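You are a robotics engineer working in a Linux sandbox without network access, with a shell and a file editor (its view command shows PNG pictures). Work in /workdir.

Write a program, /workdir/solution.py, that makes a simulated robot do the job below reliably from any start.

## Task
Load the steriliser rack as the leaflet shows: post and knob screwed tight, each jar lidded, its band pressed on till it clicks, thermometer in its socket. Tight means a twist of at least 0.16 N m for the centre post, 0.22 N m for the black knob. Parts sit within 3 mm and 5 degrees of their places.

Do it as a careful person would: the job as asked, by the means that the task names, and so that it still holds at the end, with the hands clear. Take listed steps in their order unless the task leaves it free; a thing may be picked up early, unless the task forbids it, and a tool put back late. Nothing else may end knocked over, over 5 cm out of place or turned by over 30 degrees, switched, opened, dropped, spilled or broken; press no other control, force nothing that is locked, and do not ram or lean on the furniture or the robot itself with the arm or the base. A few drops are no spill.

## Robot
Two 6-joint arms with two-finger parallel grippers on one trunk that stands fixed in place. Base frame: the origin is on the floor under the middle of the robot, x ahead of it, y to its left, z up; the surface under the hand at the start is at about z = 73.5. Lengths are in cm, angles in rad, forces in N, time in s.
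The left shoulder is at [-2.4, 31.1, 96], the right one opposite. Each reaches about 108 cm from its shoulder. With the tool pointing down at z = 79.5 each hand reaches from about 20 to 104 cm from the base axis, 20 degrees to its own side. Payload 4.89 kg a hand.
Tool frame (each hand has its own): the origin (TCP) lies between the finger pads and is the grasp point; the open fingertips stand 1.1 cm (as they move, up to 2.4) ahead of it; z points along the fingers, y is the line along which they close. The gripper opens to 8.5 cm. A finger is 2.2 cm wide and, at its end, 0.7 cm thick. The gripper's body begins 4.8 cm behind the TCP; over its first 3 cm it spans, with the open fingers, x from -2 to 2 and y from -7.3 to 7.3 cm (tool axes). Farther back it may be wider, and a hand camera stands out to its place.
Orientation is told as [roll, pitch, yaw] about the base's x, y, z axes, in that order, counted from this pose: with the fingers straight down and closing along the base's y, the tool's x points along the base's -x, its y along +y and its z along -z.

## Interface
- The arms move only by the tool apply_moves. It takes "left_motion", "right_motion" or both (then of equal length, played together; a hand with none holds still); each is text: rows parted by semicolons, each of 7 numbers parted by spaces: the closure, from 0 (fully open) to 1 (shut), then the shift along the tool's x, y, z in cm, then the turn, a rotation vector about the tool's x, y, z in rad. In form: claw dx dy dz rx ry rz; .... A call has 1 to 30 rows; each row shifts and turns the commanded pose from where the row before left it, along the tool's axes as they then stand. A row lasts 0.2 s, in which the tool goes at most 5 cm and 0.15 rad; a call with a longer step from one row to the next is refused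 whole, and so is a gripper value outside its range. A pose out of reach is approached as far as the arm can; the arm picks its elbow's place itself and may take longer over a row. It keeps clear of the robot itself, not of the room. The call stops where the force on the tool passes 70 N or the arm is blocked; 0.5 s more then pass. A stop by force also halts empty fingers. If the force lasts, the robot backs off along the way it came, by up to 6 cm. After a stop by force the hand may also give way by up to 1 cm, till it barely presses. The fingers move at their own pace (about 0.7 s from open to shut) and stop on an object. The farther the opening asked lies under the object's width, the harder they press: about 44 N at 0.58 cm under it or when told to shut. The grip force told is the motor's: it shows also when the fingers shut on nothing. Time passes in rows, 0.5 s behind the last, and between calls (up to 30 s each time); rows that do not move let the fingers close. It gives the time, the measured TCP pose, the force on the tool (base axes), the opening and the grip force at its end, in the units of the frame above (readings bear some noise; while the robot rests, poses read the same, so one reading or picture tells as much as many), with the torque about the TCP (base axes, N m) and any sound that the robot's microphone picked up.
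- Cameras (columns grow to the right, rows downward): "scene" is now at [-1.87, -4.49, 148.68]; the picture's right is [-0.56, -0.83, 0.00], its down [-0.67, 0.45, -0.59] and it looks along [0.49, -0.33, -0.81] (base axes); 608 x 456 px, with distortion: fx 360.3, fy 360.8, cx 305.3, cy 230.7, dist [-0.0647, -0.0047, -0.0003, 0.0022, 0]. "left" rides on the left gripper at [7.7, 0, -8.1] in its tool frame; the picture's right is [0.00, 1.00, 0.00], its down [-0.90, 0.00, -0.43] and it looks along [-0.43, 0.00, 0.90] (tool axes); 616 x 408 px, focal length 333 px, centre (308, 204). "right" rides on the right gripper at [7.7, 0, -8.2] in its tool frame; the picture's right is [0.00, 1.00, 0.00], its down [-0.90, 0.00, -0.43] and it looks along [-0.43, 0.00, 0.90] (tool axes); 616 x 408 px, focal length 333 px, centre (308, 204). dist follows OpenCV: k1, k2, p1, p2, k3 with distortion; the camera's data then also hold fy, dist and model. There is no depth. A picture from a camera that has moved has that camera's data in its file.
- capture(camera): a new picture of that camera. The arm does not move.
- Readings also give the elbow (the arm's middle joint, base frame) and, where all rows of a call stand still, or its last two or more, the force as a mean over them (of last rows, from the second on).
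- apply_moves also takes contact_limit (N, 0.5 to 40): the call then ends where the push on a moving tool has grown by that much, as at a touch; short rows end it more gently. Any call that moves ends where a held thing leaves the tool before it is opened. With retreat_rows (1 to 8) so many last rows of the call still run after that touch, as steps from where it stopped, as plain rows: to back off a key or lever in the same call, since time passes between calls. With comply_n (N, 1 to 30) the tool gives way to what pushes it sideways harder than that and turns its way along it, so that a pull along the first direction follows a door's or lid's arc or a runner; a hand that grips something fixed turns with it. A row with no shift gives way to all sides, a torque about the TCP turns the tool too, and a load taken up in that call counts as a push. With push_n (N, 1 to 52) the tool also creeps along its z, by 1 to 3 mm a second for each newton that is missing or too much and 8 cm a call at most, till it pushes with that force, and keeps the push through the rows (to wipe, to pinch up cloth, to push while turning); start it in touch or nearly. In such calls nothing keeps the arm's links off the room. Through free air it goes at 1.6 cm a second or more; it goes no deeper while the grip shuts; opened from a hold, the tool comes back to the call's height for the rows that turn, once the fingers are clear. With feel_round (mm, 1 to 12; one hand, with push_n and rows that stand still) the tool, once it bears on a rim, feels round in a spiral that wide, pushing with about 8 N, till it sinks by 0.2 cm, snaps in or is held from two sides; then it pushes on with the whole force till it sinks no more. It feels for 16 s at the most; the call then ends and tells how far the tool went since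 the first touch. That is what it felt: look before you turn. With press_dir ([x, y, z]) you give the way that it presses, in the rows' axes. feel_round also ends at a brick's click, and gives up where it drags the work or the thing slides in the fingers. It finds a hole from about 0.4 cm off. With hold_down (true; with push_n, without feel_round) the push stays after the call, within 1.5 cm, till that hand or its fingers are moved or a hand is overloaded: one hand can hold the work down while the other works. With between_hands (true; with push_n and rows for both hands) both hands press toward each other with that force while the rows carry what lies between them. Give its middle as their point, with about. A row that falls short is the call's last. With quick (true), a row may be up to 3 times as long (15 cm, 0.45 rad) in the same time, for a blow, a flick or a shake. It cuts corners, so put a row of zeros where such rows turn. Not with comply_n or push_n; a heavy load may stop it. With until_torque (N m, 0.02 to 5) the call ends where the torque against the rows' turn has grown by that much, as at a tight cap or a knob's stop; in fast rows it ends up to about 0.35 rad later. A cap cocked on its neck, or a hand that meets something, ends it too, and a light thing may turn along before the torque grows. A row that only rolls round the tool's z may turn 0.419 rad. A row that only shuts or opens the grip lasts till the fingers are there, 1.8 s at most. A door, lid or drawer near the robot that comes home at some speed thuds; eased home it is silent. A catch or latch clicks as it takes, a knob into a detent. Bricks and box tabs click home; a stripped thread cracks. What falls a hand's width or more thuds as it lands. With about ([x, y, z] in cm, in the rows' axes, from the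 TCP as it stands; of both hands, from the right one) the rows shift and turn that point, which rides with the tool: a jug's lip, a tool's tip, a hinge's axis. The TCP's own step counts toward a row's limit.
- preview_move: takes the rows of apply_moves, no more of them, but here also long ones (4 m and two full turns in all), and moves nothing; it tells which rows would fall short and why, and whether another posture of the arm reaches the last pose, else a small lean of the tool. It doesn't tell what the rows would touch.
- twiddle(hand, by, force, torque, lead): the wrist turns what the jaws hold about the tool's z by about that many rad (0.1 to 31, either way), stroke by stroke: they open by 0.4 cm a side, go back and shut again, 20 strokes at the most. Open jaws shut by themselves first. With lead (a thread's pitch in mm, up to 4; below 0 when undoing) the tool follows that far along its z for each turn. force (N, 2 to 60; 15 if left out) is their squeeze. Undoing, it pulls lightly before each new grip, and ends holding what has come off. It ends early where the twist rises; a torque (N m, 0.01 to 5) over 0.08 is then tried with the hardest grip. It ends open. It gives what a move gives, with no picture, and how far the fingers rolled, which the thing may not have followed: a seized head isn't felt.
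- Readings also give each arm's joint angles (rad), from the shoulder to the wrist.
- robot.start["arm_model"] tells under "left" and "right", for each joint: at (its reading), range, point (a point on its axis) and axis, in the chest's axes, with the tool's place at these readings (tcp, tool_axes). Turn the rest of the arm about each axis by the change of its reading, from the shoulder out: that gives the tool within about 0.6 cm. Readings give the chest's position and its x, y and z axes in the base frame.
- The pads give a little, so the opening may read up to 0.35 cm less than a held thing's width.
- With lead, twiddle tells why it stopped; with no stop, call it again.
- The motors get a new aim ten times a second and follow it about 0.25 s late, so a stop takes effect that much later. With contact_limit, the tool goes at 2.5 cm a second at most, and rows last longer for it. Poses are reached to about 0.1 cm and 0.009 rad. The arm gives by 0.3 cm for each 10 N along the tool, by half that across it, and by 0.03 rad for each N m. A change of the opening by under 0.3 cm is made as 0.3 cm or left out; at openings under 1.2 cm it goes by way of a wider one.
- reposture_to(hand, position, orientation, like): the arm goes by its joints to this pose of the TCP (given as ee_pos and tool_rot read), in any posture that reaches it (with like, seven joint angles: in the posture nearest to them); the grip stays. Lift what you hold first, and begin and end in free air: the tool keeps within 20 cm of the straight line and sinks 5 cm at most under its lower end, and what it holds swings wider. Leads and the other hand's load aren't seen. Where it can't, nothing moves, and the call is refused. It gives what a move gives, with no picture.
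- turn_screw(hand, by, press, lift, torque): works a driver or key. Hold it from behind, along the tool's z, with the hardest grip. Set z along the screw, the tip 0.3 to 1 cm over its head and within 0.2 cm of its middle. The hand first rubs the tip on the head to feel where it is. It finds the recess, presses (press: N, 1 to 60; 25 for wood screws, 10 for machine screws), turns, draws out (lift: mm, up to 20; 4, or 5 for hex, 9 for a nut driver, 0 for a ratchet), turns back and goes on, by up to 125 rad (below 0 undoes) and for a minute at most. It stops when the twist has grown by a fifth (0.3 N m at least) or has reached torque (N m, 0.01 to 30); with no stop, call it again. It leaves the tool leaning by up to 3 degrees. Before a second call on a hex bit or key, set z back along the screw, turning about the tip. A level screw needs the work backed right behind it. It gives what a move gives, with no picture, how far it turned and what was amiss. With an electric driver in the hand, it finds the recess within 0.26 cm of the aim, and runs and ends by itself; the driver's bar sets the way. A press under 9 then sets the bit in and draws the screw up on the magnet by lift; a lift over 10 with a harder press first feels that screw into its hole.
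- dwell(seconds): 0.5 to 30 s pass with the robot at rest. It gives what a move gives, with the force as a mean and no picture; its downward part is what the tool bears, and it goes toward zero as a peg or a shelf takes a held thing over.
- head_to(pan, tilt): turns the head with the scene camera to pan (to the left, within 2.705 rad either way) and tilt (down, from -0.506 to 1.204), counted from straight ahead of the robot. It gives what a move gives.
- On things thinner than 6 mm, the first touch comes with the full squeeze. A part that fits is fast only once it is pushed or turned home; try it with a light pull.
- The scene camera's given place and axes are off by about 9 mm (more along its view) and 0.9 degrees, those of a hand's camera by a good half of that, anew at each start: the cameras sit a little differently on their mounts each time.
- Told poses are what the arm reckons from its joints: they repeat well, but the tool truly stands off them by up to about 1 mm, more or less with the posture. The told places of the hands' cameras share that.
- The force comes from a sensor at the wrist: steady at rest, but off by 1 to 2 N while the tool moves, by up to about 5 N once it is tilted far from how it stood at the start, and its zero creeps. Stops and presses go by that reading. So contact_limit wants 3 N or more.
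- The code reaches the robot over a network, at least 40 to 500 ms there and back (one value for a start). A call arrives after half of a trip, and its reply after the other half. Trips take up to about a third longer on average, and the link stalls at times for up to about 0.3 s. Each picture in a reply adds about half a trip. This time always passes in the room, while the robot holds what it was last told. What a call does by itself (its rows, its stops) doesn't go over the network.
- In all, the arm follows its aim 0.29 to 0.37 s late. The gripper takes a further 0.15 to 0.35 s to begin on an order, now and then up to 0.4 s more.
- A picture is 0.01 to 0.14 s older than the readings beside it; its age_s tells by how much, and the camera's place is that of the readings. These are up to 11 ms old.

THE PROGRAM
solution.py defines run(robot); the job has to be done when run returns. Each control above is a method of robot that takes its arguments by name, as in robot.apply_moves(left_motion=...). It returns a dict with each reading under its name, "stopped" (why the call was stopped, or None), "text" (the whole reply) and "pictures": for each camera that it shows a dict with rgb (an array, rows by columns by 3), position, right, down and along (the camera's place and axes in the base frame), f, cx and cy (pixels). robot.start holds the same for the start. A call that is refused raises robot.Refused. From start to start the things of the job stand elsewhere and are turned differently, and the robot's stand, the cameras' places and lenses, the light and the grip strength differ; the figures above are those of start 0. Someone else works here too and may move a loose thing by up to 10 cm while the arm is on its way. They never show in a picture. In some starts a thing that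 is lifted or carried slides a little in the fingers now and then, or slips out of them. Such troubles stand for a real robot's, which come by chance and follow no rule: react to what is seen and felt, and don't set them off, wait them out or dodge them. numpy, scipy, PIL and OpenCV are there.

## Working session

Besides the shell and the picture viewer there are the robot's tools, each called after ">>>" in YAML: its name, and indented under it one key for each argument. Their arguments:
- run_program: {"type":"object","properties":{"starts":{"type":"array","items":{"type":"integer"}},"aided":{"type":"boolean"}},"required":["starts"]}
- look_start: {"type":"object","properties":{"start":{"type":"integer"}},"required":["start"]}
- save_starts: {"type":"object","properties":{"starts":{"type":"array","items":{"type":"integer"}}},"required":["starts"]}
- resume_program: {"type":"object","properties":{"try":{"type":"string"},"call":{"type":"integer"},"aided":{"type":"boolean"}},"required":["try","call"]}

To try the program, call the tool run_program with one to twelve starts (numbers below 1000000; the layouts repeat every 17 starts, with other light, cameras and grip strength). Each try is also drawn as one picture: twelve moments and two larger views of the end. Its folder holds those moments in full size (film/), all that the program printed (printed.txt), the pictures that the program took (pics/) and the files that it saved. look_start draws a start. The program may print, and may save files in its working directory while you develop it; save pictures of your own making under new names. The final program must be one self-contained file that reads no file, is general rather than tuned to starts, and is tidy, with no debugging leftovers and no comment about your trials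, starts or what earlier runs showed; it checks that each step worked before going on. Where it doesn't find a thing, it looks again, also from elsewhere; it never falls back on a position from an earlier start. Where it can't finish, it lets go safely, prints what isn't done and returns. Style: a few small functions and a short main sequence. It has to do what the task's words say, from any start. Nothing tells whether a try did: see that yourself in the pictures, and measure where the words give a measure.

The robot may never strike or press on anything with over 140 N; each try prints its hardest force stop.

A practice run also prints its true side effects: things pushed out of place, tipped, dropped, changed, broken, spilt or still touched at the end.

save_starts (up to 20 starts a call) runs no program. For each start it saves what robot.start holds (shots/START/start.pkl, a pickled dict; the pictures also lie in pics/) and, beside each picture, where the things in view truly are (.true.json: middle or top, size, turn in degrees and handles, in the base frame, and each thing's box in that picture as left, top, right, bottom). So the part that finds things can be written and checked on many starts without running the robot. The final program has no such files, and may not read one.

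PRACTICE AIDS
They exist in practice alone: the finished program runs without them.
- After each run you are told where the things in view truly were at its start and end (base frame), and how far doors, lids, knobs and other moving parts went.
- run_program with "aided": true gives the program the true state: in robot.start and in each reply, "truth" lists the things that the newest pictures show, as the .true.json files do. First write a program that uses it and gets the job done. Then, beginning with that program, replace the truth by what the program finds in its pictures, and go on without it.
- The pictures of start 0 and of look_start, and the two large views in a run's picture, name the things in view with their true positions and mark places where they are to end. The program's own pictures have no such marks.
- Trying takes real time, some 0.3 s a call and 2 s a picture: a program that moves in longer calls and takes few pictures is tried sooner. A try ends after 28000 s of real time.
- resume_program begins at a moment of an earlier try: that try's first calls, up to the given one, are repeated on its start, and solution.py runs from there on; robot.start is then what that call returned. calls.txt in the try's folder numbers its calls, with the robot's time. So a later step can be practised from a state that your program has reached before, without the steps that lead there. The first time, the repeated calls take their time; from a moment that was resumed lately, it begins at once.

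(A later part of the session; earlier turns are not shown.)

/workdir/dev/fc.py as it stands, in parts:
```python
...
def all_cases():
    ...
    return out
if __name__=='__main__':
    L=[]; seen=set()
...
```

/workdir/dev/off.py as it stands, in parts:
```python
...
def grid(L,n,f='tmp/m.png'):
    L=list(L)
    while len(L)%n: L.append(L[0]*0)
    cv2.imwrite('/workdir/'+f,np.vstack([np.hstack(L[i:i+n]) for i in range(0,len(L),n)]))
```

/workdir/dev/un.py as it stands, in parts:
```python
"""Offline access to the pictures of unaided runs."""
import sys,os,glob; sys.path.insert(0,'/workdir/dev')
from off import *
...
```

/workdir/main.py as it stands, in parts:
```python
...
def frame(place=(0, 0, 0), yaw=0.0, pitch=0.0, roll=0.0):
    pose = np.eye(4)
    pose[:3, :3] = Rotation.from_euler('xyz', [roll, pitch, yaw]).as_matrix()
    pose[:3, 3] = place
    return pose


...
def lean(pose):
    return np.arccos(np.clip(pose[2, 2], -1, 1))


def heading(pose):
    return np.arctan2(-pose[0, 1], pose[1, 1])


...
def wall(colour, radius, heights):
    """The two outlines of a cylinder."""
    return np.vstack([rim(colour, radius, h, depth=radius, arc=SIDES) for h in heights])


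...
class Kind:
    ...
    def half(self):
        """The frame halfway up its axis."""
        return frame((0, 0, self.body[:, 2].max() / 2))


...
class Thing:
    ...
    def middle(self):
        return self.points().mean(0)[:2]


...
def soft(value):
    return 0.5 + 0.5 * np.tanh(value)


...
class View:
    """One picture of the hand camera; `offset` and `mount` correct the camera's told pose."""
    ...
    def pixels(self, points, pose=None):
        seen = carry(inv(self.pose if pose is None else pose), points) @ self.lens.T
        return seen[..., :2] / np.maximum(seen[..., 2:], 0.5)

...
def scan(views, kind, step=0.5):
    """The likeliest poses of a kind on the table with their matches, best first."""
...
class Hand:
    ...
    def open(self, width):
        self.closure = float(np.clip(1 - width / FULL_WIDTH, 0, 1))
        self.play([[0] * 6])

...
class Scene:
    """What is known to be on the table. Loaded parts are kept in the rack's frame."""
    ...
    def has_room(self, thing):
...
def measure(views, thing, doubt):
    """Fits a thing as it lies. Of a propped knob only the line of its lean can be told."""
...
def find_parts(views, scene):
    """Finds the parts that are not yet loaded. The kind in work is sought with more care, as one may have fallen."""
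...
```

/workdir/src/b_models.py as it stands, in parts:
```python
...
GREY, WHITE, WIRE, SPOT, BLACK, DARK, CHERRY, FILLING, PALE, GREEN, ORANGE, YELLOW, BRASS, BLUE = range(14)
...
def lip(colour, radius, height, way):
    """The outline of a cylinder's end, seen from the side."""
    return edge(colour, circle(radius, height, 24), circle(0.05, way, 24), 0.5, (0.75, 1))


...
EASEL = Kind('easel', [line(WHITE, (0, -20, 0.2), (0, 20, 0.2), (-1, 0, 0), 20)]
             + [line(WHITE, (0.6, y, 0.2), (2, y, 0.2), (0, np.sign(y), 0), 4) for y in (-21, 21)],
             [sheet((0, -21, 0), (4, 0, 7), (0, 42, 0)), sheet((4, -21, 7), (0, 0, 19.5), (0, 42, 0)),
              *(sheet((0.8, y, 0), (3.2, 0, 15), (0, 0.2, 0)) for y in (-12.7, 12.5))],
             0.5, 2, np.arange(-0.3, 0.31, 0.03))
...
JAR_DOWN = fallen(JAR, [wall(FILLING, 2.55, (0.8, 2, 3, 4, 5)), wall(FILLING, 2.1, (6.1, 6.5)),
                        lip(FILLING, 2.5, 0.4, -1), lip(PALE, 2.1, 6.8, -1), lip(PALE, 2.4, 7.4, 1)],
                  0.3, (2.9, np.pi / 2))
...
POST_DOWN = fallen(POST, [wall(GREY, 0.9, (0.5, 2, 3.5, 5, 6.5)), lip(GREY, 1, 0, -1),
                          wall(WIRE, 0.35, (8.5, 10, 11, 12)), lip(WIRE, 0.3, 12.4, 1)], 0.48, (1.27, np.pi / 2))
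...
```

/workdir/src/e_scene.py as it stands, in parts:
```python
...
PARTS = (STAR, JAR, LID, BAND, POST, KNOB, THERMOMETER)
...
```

View /workdir/tmp/m.png

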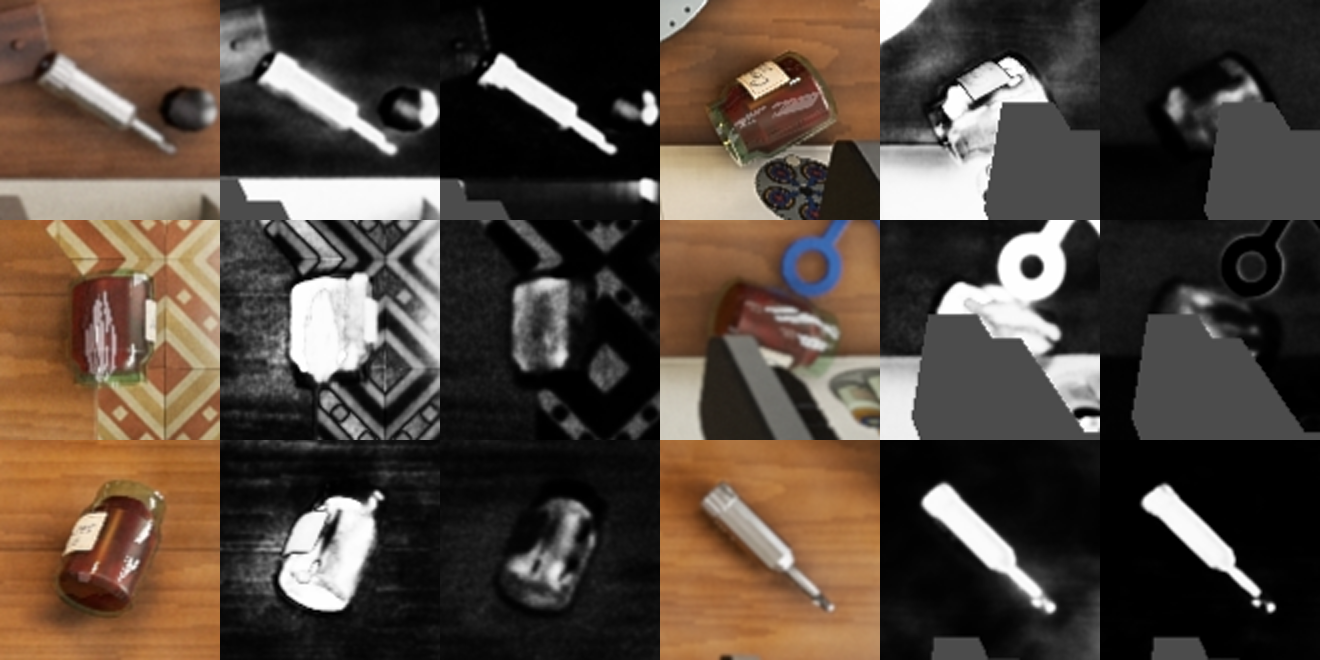

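```bash
cd /workdir
cat > dev/t_f3.py <<'E'
"""Fallen forms: true and best false match on cached cases."""
import sys; sys.path.insert(0,'/workdir/dev')
from un import *
from multiprocessing import Pool
cv2.setNumThreads(1)
F='/workdir/tmp/fcases.pkl'
def build():
    import fc
    out=[]
    for tag,form,c,vs,sc in fc.all_cases():
        if len(vs)>=4:
            sc.wanted=None; find_parts(vs,sc); sc.loose=[x for x in sc.loose if x.kind.name!=form.name or norm(x.middle()-c[:2])>4]
        out.append((tag,form.name,c,[(v.picture,v.tool,v.width,v.pose) for v in vs],sc.rack,[t.pose for t in sc.fixed],[(t.kind.name,t.pose) for t in sc.loose]))
    pickle.dump(out,open(F,'wb'))
def load():
    K={k.name:k for k in PARTS}; out=[]
    for tag,name,c,V,rack,E,L in pickle.load(open(F,'rb')):
        vs=[]
        for p,tool,w,pose in V:
            v=View(p,tool,w,np.eye(4),np.eye(4)); v.pose=pose; vs.append(v)
        sc=Scene(); sc.rack=rack; sc.fixed=[Thing(EASEL,p) for p in E]; sc.loose=[Thing(K[n],p) for n,p in L]
        out.append((tag,name,c,vs,sc))
    return out
def mid(t): return (t.pose@t.kind.half())[:3,3]
def report(case,form):
    tag,name,c,vs,sc=case; t=time.time()
    likely=[Thing(form,p) for p,_ in M.scan(vs,form)]
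    likely=list(filter(sc.has_room,likely)); rank=[i for i,x in enumerate(likely) if norm(mid(x)[:2]-c[:2])<2.5]
    R=[M.measure(vs,x,0.6) for x in likely[:7 if len(vs)>=4 else 0]]
    if not rank or rank[0]>=len(R): R.append(M.measure(vs,likely[rank[0]] if rank else Thing(form,frame(c,0,np.pi/2)@inv(form.half())),0.6))
    T=sorted([r for r in R if norm(mid(r[0])[:2]-c[:2])<2.5],key=lambda r:-r[1]); Fa=sorted([r for r in R if norm(mid(r[0])[:2]-c[:2])>4 and sc.has_room(r[0])],key=lambda r:-r[1])
    a=f"{T[0][1]:.2f} err {(mid(T[0][0])-c).round(1)} yaw {heading(T[0][0].pose):.2f} lean {np.degrees(lean(T[0][0].pose)):.0f}{'P'*T[0][0].propped}" if T else 'None'
    b=f"{Fa[0][1]:.2f} {mid(Fa[0][0]).round(0)}" if Fa else ''
    return f"{tag:16} n{len(vs)} rank {rank[:1]} {a:52}| {b} {time.time()-t:.0f}s"
def run_all(form,cases=None):
    global _C,_form
    _C=[c for c in (cases or load()) if c[1]==form.name]; _form=form
    with Pool(2) as p:
        for o in p.imap(_one,range(len(_C))): print(o,flush=True)
def _one(i): return report(_C[i],_form)
if __name__=='__main__':
    if not os.path.exists(F): build()
    run_all(POST_DOWN); run_all(JAR_DOWN)
E
time python dev/t_f3.py
```

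```text
start131         n6 rank [0] 0.50 err [-0.5 -0.5  2.2] yaw 1.01 lean 118P        | 0.39 [72. -2. 75.] 15s
start131         n6 rank [2] 0.52 err [-0.1  0.3  0.8] yaw 1.00 lean 108P        | 0.40 [72. -2. 75.] 15s
start131         n6 rank [0] 0.52 err [-0.5 -0.8  2. ] yaw 1.04 lean 117P        | 0.37 [52.  1. 75.] 14s
start31:190      n3 rank [0] 0.77 err [ 0.1 -0.1  0.3] yaw 0.83 lean 92P         |  3s
start31:241      n6 rank [0] 0.75 err [ 0.1 -0.   0.4] yaw 0.83 lean 91P         | 0.38 [72. -7. 75.] 14s
start31:261      n6 rank [0] 0.68 err [0.2 0.  0.5] yaw 0.84 lean 95P            | 0.36 [72. -8. 75.] 14s
start129         n6 rank [1] 0.35 err [-0.2 -0.2  0. ] yaw -1.12 lean 90         | 0.20 [ 72. -70.  76.] 12s
start129         n6 rank [1] 0.28 err [ 0.  -0.1  0. ] yaw -1.08 lean 90         | 0.18 [ 72. -71.  76.] 14s
start129         n6 rank [0] 0.34 err [-0.1 -0.2  0. ] yaw -1.12 lean 90         | 0.22 [ 72. -71.  76.] 10s
start18:64       n3 rank [0] 0.51 err [ 0.1 -0.1  0. ] yaw 0.00 lean 90          |  3s
start25:66       n3 rank [] 0.38 err [ 0.  -0.1  0. ] yaw -0.04 lean 90         |  3s
start25:214      n6 rank [] 0.42 err [ 0.2 -0.1  0. ] yaw 0.03 lean 90          | 0.20 [ 59. -83.  76.] 16s
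start25:234      n6 rank [] 0.34 err [-1.5 -0.1  0. ] yaw 3.10 lean 90          | 0.30 [ 61. -76.  76.] 14s
Still running in the background as job /tmp/bash_jobs.1000/ee8e06022ebf (pid 12382).
```

```bash
cd /workdir && sleep 20; cat /tmp/bash_jobs.1000/ee8e06022ebf/stdout | tail -9; cat /tmp/bash_jobs.1000/ee8e06022ebf/stderr; ps aux --sort=-%cpu | head -5
```

```text
start129         n6 rank [0] 0.34 err [-0.1 -0.2  0. ] yaw -1.12 lean 90         | 0.22 [ 72. -71.  76.] 10s
start18:64       n3 rank [0] 0.51 err [ 0.1 -0.1  0. ] yaw 0.00 lean 90          |  3s
start25:66       n3 rank [] 0.38 err [ 0.  -0.1  0. ] yaw -0.04 lean 90         |  3s
start25:214      n6 rank [] 0.42 err [ 0.2 -0.1  0. ] yaw 0.03 lean 90          | 0.20 [ 59. -83.  76.] 16s
start25:234      n6 rank [] 0.34 err [-1.5 -0.1  0. ] yaw 3.10 lean 90          | 0.30 [ 61. -76.  76.] 14s
start23:97       n6 rank [2] 0.34 err [-0.1  0.1  0. ] yaw 1.29 lean 90          | 0.23 [ 41. -61.  76.] 15s
start23:211      n6 rank [0] 0.31 err [-0.2  0.2  0. ] yaw 1.39 lean 90          | 0.32 [80. -3. 76.] 15s
start23:236      n6 rank [0] 0.35 err [-0.2  0.3  0. ] yaw 1.32 lean 90          | 0.31 [ 41. -56.  76.] 15s
start23:259      n6 rank [0] 0.37 err [-0.1  0.2  0. ] yaw 1.29 lean 90          | 0.40 [ 78. -52.  76.] 15s
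USER       PID %CPU %MEM    VSZ   RSS TTY      STAT START   TIME COMMAND
root     11513  0.5  0.0      0     0 ?        I    05:29   0:22 [kdamond.0]
```

```bash
cd /workdir && sleep 15; cat /tmp/bash_jobs.1000/ee8e06022ebf/stdout | tail -4; cat > dev/t_col.py <<'E'
from t_f3 import *
def balanced(rgb):
    image = cv2.GaussianBlur(rgb.astype(np.float32), (0, 0), 0.6) + 6
    r, g, b = cv2.split(image)
    wood = (g > 0.45 * r) & (g < 0.78 * r) & (b > 0.3 * g) & (b < 0.85 * g) & (r > 60)
    return image / np.median(image[wood], axis=0) * np.float32([166, 112, 70])
def cut(v,p,im,size=90,z=2):
    c=v.pixels(np.array([p],float))[0]
    if im.ndim==2: im=cv2.cvtColor((np.clip(im,0,1)*255).astype(np.uint8),cv2.COLOR_GRAY2BGR)
    return cv2.resize(cv2.getRectSubPix(im,(size,size),(float(c[0]),float(c[1]))),None,fx=z,fy=z,interpolation=cv2.INTER_CUBIC)
if __name__=='__main__':
    L=[]
    for tag,name,c,vs,sc in load():
        if name!='jar' or tag in ('start25:214','start23:236','start3:242','start25:66'): continue
        vs=[v for v in vs if 30<v.pixels(c[None])[0][0]<586 and 30<v.pixels(c[None])[0][1]<290]
        if not vs: continue
        v=vs[0]; im=balanced(v.picture['rgb']); r,g,b=cv2.split(im)
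        fill=soft(np.maximum((0.59 - g / r) / 0.05, (b / g - 0.78) / 0.1))
        dark=soft((88-g)/22)
        L+=[cut(v,c,np.clip(im,0,255).astype(np.uint8)[:,:,::-1].copy()),cut(v,c,fill),cut(v,c,dark),cut(v,c,fill*(0.5+0.5*soft((120-g)/25)))]
    grid(L,8)
E
cd dev && python t_col.py
```

```text
start23:259      n6 rank [0] 0.37 err [-0.1  0.2  0. ] yaw 1.29 lean 90          | 0.40 [ 78. -52.  76.] 15s
start3:145       n6 rank [0] 0.46 err [-0.   0.2  0. ] yaw 2.67 lean 90          | 0.48 [65. -8. 81.] 11s
start3:242       n6 rank [0] 0.50 err [0.1 0.2 0. ] yaw 2.68 lean 90             | 0.18 [ 64. -75.  76.] 15s
start3:265       n6 rank [0] 0.47 err [ 0.1 -0.1  0.2] yaw 2.79 lean 85P         | 0.22 [ 43. -82.  76.] 15s
```

View /workdir/tmp/m.png

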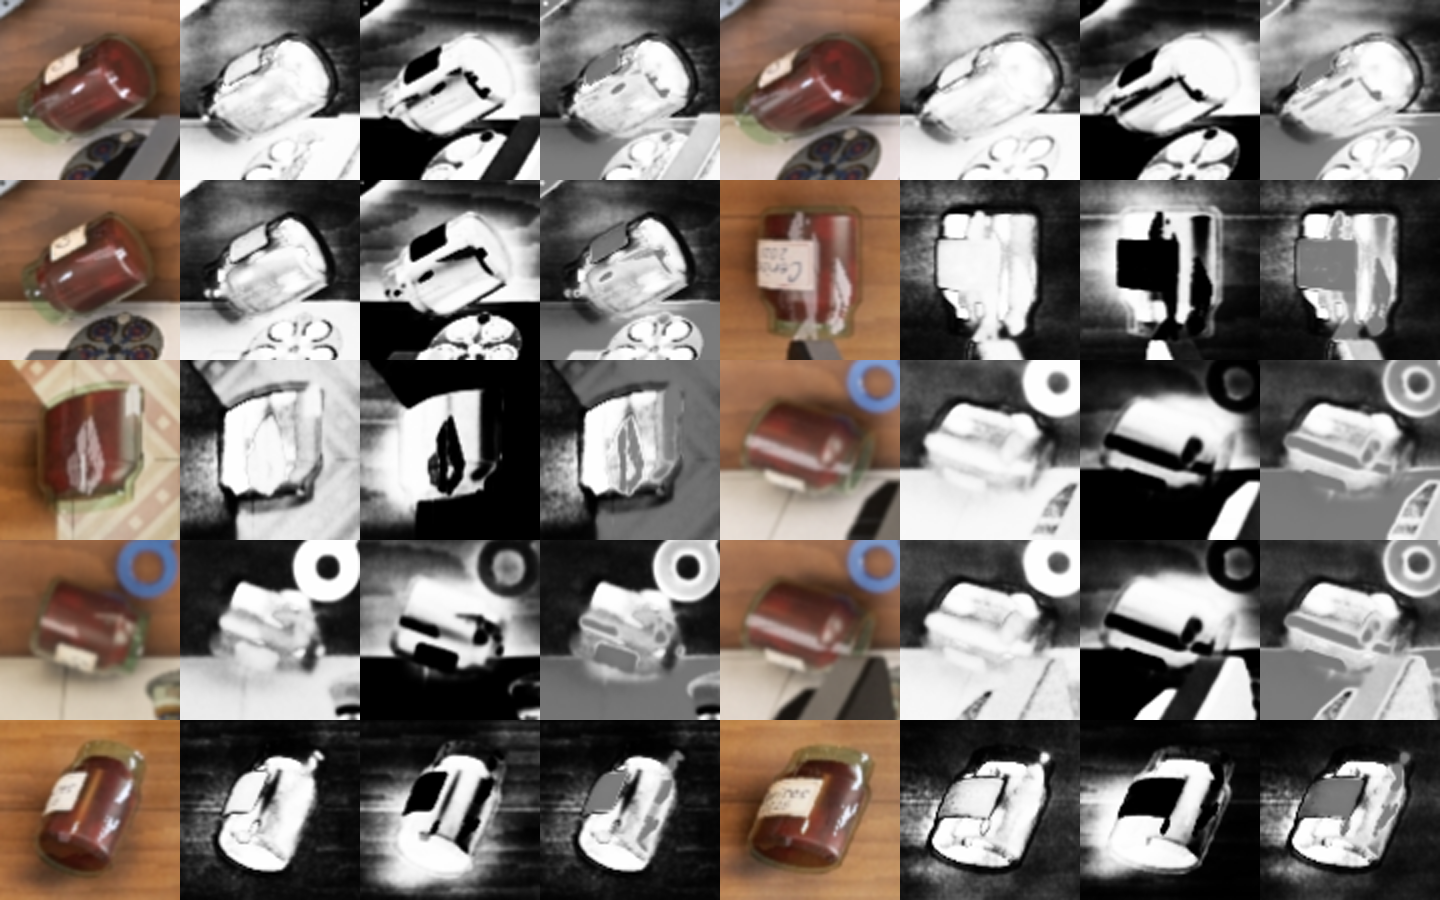

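```bash
cd /workdir && cat > dev/t_f4.py <<'E'
from t_f3 import *
from t_col import balanced
import dataclasses
CASES=load()
_masks=M.colour_masks
def setup(fn,keep):
    def cm(rgb):
        m=_masks(rgb); r,g,b=cv2.split(balanced(rgb)); m[FILLING]=fn(r,g,b)
        return {k:m[k] for k in keep}
    M.colour_masks=cm
BLUR=[0]
_probes=M.probes
def probes(kind,pose,eye,margin): return _probes(kind,pose,eye,margin+BLUR[0]*(kind in (JAR_DOWN,POST_DOWN)))
M.probes=probes
def quick(case,form,n=3):
    tag,name,c,vs,sc=case
    peaks=[Thing(form,p) for p,_ in M.scan(vs,form)] if len(vs)>=4 else []
    likely=[x for x in peaks if sc.has_room(x) or norm(mid(x)[:2]-c[:2])<2.5]
    rank=[i for i,x in enumerate(likely) if norm(mid(x)[:2]-c[:2])<2.5]
    t,s=M.measure(vs,likely[rank[0]] if rank else Thing(form,frame(c,0,np.pi/2)@inv(form.half())),0.6)
    Fa=[M.measure(vs,x,0.6) for x in likely if norm(mid(x)[:2]-c[:2])>4][:n] if 0 else [M.measure(vs,x,0.6) for x in [x for x in likely if norm(mid(x)[:2]-c[:2])>4][:n]]
    Fa=sorted([r for r in Fa if sc.has_room(r[0]) and norm(mid(r[0])[:2]-c[:2])>4],key=lambda r:-r[1])
    for v in vs: v.__dict__.pop('masks',None)
    return f"{tag:14} r{rank[0] if rank else '-'} {s:.2f} err {str((mid(t)-c).round(1)):17} yaw {heading(t.pose):5.2f} lean {np.degrees(lean(t.pose)):3.0f}{'P' if t.propped else ' '}| "+(f"{Fa[0][1]:.2f} {mid(Fa[0][0]).round(0)}" if Fa else '')
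def _q(i): return quick(_C[i],_form)
def go(title,form):
    global _C,_form
    print('==',title,flush=True); _C=[c for c in CASES if c[1]==form.name]; _form=form
    with Pool(2) as p:
        for o in p.imap(_q,range(len(_C))): print(o,flush=True)
if __name__=='__main__':
    setup(lambda r,g,b:np.maximum(soft((0.55-g/r)/0.05),0.5*soft((b/g-0.8)/0.08)),(FILLING,PALE)); go('C',JAR_DOWN)
    BLUR[0]=0.2; go('C blur .2',JAR_DOWN)
E
cd dev && time python t_f4.py
```

```text
== C
start129       r1 0.28 err [-0.1 -0.2  0. ]  yaw -1.13 lean  90 | 0.22 [ 71. -71.  76.]
start129       r0 0.26 err [ 0.1 -0.1  0. ]  yaw -1.08 lean  90 | 0.17 [ 74. -69.  76.]
start129       r0 0.28 err [-0.1 -0.2  0. ]  yaw -1.13 lean  90 | 0.21 [ 72. -71.  76.]
start18:64     r- 0.41 err [ 0.1 -0.1  0. ]  yaw -0.00 lean  90 | 
start25:66     r- 0.34 err [ 0.2 -0.1  0. ]  yaw  0.03 lean  90 | 
start25:214    r1 0.42 err [ 0.2 -0.   0. ]  yaw  0.04 lean  90 | 0.20 [ 59. -83.  76.]
start25:234    r2 0.34 err [-1.5 -0.   0. ]  yaw  3.10 lean  90 | 0.28 [ 61. -76.  76.]
start23:97     r0 0.32 err [0.  0.1 0. ]     yaw  1.26 lean  90 | 0.23 [ 41. -61.  76.]
start23:211    r0 0.28 err [-0.2  0.3  0. ]  yaw  1.40 lean  90 | 0.22 [ 48. -60.  76.]
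start23:236    r0 0.33 err [-0.3  0.2  0. ]  yaw  1.46 lean  90 | 0.31 [ 41. -56.  76.]
start23:259    r0 0.34 err [0.2 0.2 0. ]     yaw  1.24 lean  90 | 0.22 [ 48. -58.  76.]
start3:145     r0 0.40 err [-0.   0.3  0. ]  yaw  2.66 lean  90 | 0.26 [ 43. -81.  77.]
start3:242     r0 0.48 err [0.1 0.1 0. ]     yaw  2.76 lean  90 | 0.22 [48. -1. 76.]
start3:265     r0 0.39 err [0.1 0.  0.2]     yaw  2.76 lean  84P| 0.22 [ 43. -82.  76.]
== C blur .2
start129       r0 0.40 err [-0.2 -0.3  0. ]  yaw -1.10 lean  90 | 0.32 [  70. -101.   76.]
start129       r0 0.35 err [0.2 0.1 0. ]     yaw -1.07 lean  90 | 0.31 [ 72. -67.  77.]
start129       r0 0.44 err [-0.  -0.3  0. ]  yaw -1.16 lean  90 | 
start18:64     r- 0.51 err [ 0.  -0.1  0. ]  yaw  0.04 lean  90 | 
start25:66     r- 0.43 err [ 0.1 -0.1  0. ]  yaw -0.02 lean  90 | 
start25:214    r1 0.57 err [ 0.2 -0.1  0. ]  yaw -0.03 lean  90 | 0.30 [ 47. -93.  76.]
start25:234    r1 0.41 err [-1.3 -0.2  0. ]  yaw -3.09 lean  90 | 0.38 [ 61. -76.  76.]
start23:97     r0 0.43 err [0.1 0.1 0. ]     yaw  1.24 lean  90 | 0.27 [ 41. -61.  76.]
start23:211    r0 0.39 err [-0.1  0.2  0. ]  yaw  1.37 lean  90 | 0.24 [ 73. -83.  76.]
start23:236    r0 0.44 err [-0.1  0.3  0. ]  yaw  1.34 lean  90 | 0.37 [ 41. -56.  76.]
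start23:259    r0 0.45 err [0.1 0.2 0. ]     yaw  1.28 lean  90 | 0.27 [ 48. -57.  76.]
start3:145     r0 0.56 err [-0.   0.1  0. ]  yaw  2.65 lean  90 | 0.35 [65. -7. 76.]
start3:242     r0 0.57 err [0.1 0.1 0. ]     yaw  2.75 lean  90 | 0.29 [48. -2. 76.]
start3:265     r0 0.55 err [0.  0.1 0.3]     yaw  2.77 lean  81P| 0.22 [ 63. -74.  76.]
real	2m2.755s
user	3m54.657s
sys	0m0.759s
```

```bash
cd /workdir/dev && cat > t_tmp.py <<'E'
from t_f3 import *
from t_col import *
C=load(); L=[]
def show(tag,k,p):
    c=[c for c in C if c[0]==tag][k]; p=np.array(p,float)
    vs=sorted(c[3],key=lambda v:norm(v.pixels(p[None])[0]-[308,150]))
    for v in vs[:2]:
        im=balanced(v.picture['rgb']); r,g,b=cv2.split(im)
        L.extend([cut(v,p,np.clip(im,0,255).astype(np.uint8)[:,:,::-1].copy()),cut(v,p,np.maximum(soft((0.55-g/r)/0.05),0.5*soft((b/g-0.8)/0.08)))])
    print(tag,p,[(t.kind.name,t.middle().round(0)) for t in c[4].loose if norm(t.middle()-p[:2])<9])
show('start129',0,(70,-101,76)); show('start129',1,(72,-67,76)); show('start25:214',0,(47,-93,76)); show('start25:234',0,(61,-76,76))
show('start23:236',0,(41,-56,76)); show('start3:145',0,(65,-7,76)); show('start3:242',0,(48,-2,76)); show('start131',0,(72,-2,75)); show('start131',2,(52,1,75)); show('start31:241',0,(72,-7,75))
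grid(L,8)
E
python t_tmp.py
```

```text
start129 [  70. -101.   76.] [('band', array([ 72., -96.]))]
start129 [ 72. -67.  76.] [('band', array([ 72., -62.])), ('knob', array([ 66., -70.]))]
start25:214 [ 47. -93.  76.] [('lid', array([ 46., -97.]))]
start25:234 [ 61. -76.  76.] [('thermometer', array([ 64., -78.]))]
start23:236 [ 41. -56.  76.] [('thermometer', array([ 45., -60.]))]
start3:145 [65. -7. 76.] [('star', array([60., -7.]))]
start3:242 [48. -2. 76.] [('band', array([43., -1.]))]
start131 [72. -2. 75.] []
start131 [52.  1. 75.] [('star', array([58., -4.]))]
start31:241 [72. -7. 75.] []
```

View /workdir/tmp/m.png

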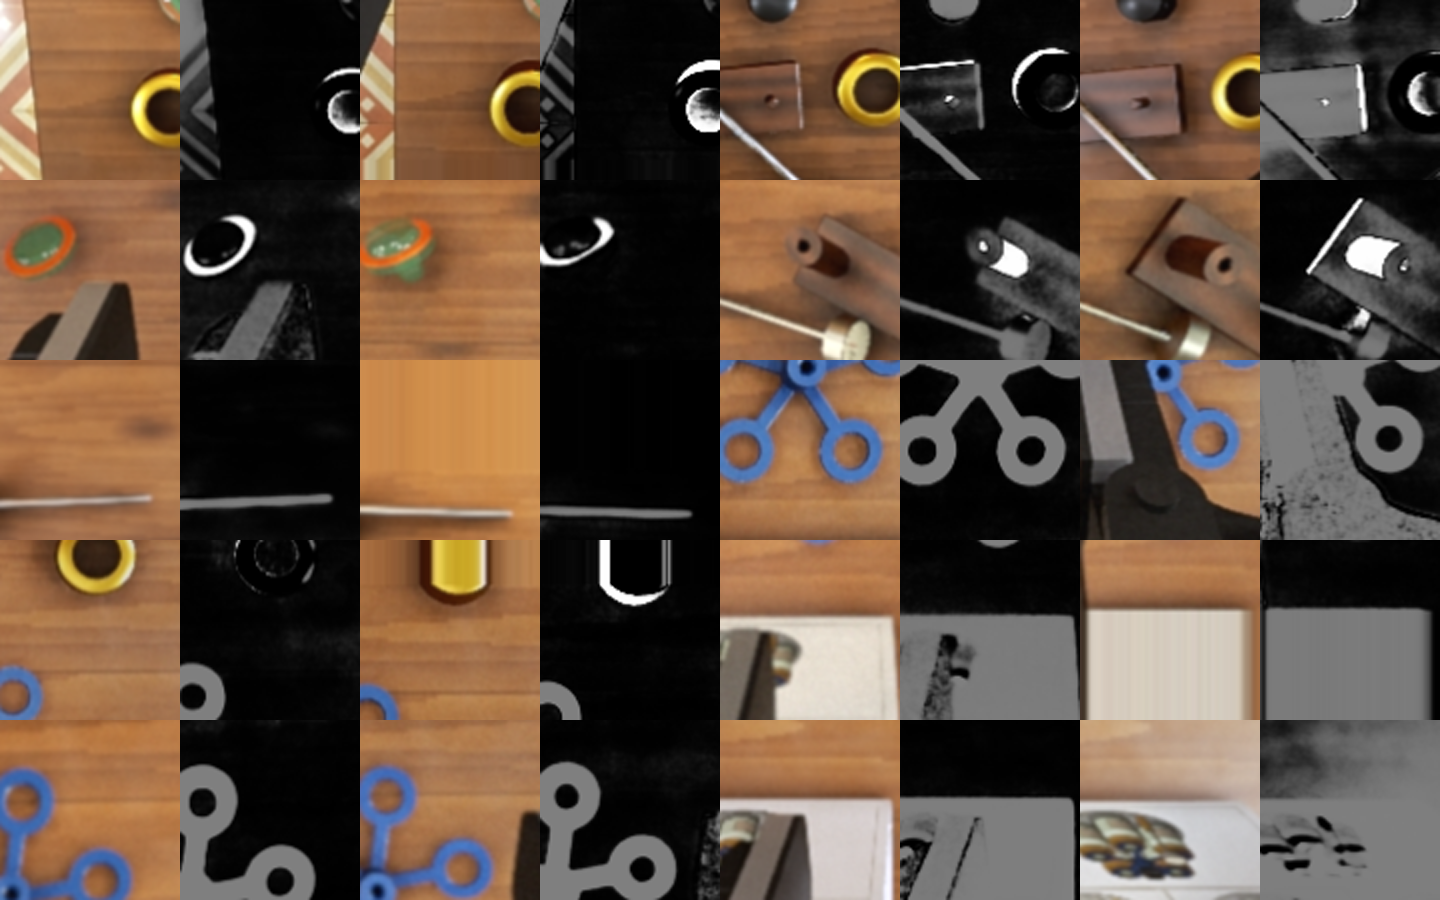

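```bash
cd /workdir/dev && cat > t_tmp.py <<'E'
from t_f4 import *
setup(lambda r,g,b:np.maximum(soft((0.55-g/r)/0.05),0.5*soft((b/g-0.8)/0.08)),(FILLING,PALE,GREY,WIRE))
BLUR[0]=0.2
go('post blur .2',POST_DOWN)
POST_DOWN.edges=np.vstack([wall(GREY, 1.05, (0.5, 2, 3.5, 5, 6.5)), lip(GREY, 1.1, 0, -1), wall(WIRE, 0.35, (8.5, 9.5, 10.5, 11.2, 12)), lip(WIRE, 0.3, 12.4, 1)])
go('post r1.05 blur .2',POST_DOWN)
JAR_DOWN.edges=np.vstack([wall(FILLING, 2.55, np.linspace(0.8,5,9)), wall(FILLING, 2.1, (6.1, 6.3, 6.5)),lip(FILLING, 2.5, 0.4, -1), lip(FILLING, 2.0, 6.8, 1), lip(PALE, 2.4, 7.4, 1)])
go('jar more filling blur .2',JAR_DOWN)
BLUR[0]=0.35
go('jar more filling blur .35',JAR_DOWN)
E
time python t_tmp.py
```

```text
== post blur .2
start131       r0 0.81 err [0.  0.3 0.7]     yaw  1.02 lean 108P| 0.50 [ 72. -32.  75.]
start131       r1 0.70 err [-0.   0.3  0.9]  yaw  1.01 lean 109P| 0.57 [72. -2. 75.]
start131       r0 0.66 err [-0.5 -0.9  2.2]  yaw  1.05 lean 116P| 0.52 [72. -3. 75.]
start31:190    r- 0.81 err [ 0.  -0.1 -0. ]  yaw  0.83 lean  90 | 
start31:241    r0 0.85 err [ 0.1 -0.1 -0. ]  yaw  0.83 lean  90 | 0.48 [ 72. -37.  75.]
start31:261    r0 0.84 err [ 0.2 -0.   0.7]  yaw  0.83 lean  95P| 0.59 [72. -8. 76.]
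== post r1.05 blur .2
start131       r0 0.69 err [-0.5 -0.5  2.1]  yaw  1.03 lean 118P| 0.53 [72. -2. 75.]
start131       r0 0.71 err [-0.   0.2  0.6]  yaw  1.02 lean 106P| 0.59 [ 72. -32.  77.]
start131       r1 0.67 err [-0.5 -0.8  2.2]  yaw  1.05 lean 117P| 0.54 [72. -3. 75.]
start31:190    r- 0.84 err [ 0. -0. -0.]     yaw  0.81 lean  90 | 
start31:241    r0 0.88 err [ 0. -0. -0.]     yaw  0.81 lean  90 | 0.58 [ 72. -29.  75.]
start31:261    r0 0.80 err [ 0.1  0.1 -0. ]  yaw  0.81 lean  90 | 0.52 [ 72. -37.  75.]
== jar more filling blur .2
start129       r0 0.40 err [-0.2 -0.1  0. ]  yaw  2.15 lean  90 | 
start129       r2 0.31 err [-0.1  0.1  0. ]  yaw  2.25 lean  90 | 0.28 [ 83. -86.  76.]
start129       r0 0.34 err [-0.3 -0.3  0. ]  yaw -1.24 lean  90 | 0.21 [ 68. -17.  76.]
start18:64     r- 0.50 err [-0.1 -0.1  0. ]  yaw  0.01 lean  90 | 
start25:66     r- 0.43 err [ 0.1 -0.1  0. ]  yaw -0.00 lean  90 | 
start25:214    r0 0.52 err [ 0.2 -0.   0. ]  yaw -0.02 lean  90 | 
start25:234    r0 0.34 err [-0.2 -0.1  0. ]  yaw -2.89 lean  90 | 0.22 [74. -0. 76.]
start23:97     r0 0.40 err [0.  0.2 0. ]     yaw  1.27 lean  90 | 0.22 [ 78. -39.  76.]
start23:211    r0 0.35 err [-0.2 -0.   0. ]  yaw -1.91 lean  90 | 0.30 [80. -2. 76.]
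start23:236    r0 0.38 err [-0.2 -0.1  0. ]  yaw -2.01 lean  90 | 0.23 [80. -3. 76.]
start23:259    r0 0.45 err [0.  0.2 0. ]     yaw  1.29 lean  90 | 0.31 [ 80. -51.  76.]
start3:145     r0 0.57 err [0.1 0.  0. ]     yaw  2.72 lean  90 | 0.24 [ 74. -35.  76.]
start3:242     r0 0.58 err [0.2 0.  0. ]     yaw  2.76 lean  90 | 
start3:265     r0 0.52 err [0.1 0.  0. ]     yaw  2.79 lean  90 | 0.24 [ 73. -82.  76.]
== jar more filling blur .35
start129       r0 0.43 err [-0.2  0.2  0. ]  yaw  2.24 lean  90 | 0.21 [ 83. -61.  76.]
start129       r1 0.39 err [-0.1  0.4  0. ]  yaw  2.19 lean  90 | 0.31 [83. -4. 76.]
start129       r0 0.41 err [-0.  -0.1  0. ]  yaw -1.15 lean  90 | 0.22 [ 83. -52.  76.]
start18:64     r- 0.52 err [-0.  -0.2  0. ]  yaw  0.07 lean  90 | 
start25:66     r- 0.46 err [ 0.1 -0.   0. ]  yaw -0.10 lean  90 | 
start25:214    r1 0.59 err [0.1 0.1 0. ]     yaw -0.06 lean  90 | 
start25:234    r0 0.35 err [-0.3 -0.1  0. ]  yaw -2.84 lean  90 | 0.24 [ 61. -73.  76.]
start23:97     r0 0.44 err [-0.1  0.2  0. ]  yaw  1.27 lean  90 | 0.25 [ 78. -40.  76.]
start23:211    r0 0.39 err [-0.2 -0.2  0. ]  yaw -1.89 lean  90 | 0.34 [80. -3. 76.]
start23:236    r0 0.41 err [-0.2 -0.1  0. ]  yaw -1.97 lean  90 | 0.29 [ 80. -26.  76.]
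start23:259    r0 0.48 err [-0.1  0.2  0. ]  yaw  1.29 lean  90 | 0.38 [ 79. -51.  76.]
start3:145     r0 0.59 err [ 0.1 -0.1  0. ]  yaw  2.69 lean  90 | 0.27 [ 74. -34.  76.]
start3:242     r0 0.53 err [ 0.1 -0.   0. ]  yaw  2.76 lean  90 | 0.36 [73.  0. 76.]
start3:265     r0 0.56 err [0.1 0.1 0. ]     yaw  2.75 lean  90 | 0.37 [ 75. -57.  76.]
real	3m15.470s
user	5m59.026s
sys	0m2.046s
```

```bash
cd /workdir/dev && cat > t_tmp.py <<'E'
from t_f3 import *
from t_col import *
L=[]
for tag,name,c,vs,sc in load():
    if name!='jar' or tag in ('start25:214','start23:236','start3:242','start25:66'): continue
    vs=[v for v in vs if 30<v.pixels(c[None])[0][0]<586 and 30<v.pixels(c[None])[0][1]<290]
    if not vs: continue
    v=vs[-1]; im=balanced(v.picture['rgb']); r,g,b=cv2.split(im)
    L+=[cut(v,c,np.clip(im,0,255).astype(np.uint8)[:,:,::-1].copy()),cut(v,c,soft((g/r-0.76)/0.06)),cut(v,c,soft((g/r-0.76)/0.06)*soft((0.78-b/g)/0.08)),cut(v,c,soft((g/r-0.72-np.maximum(b/g-0.62,0)*1.2)/0.06))]
grid(L,8)
E
python t_tmp.py
```

```text
(no output)
```

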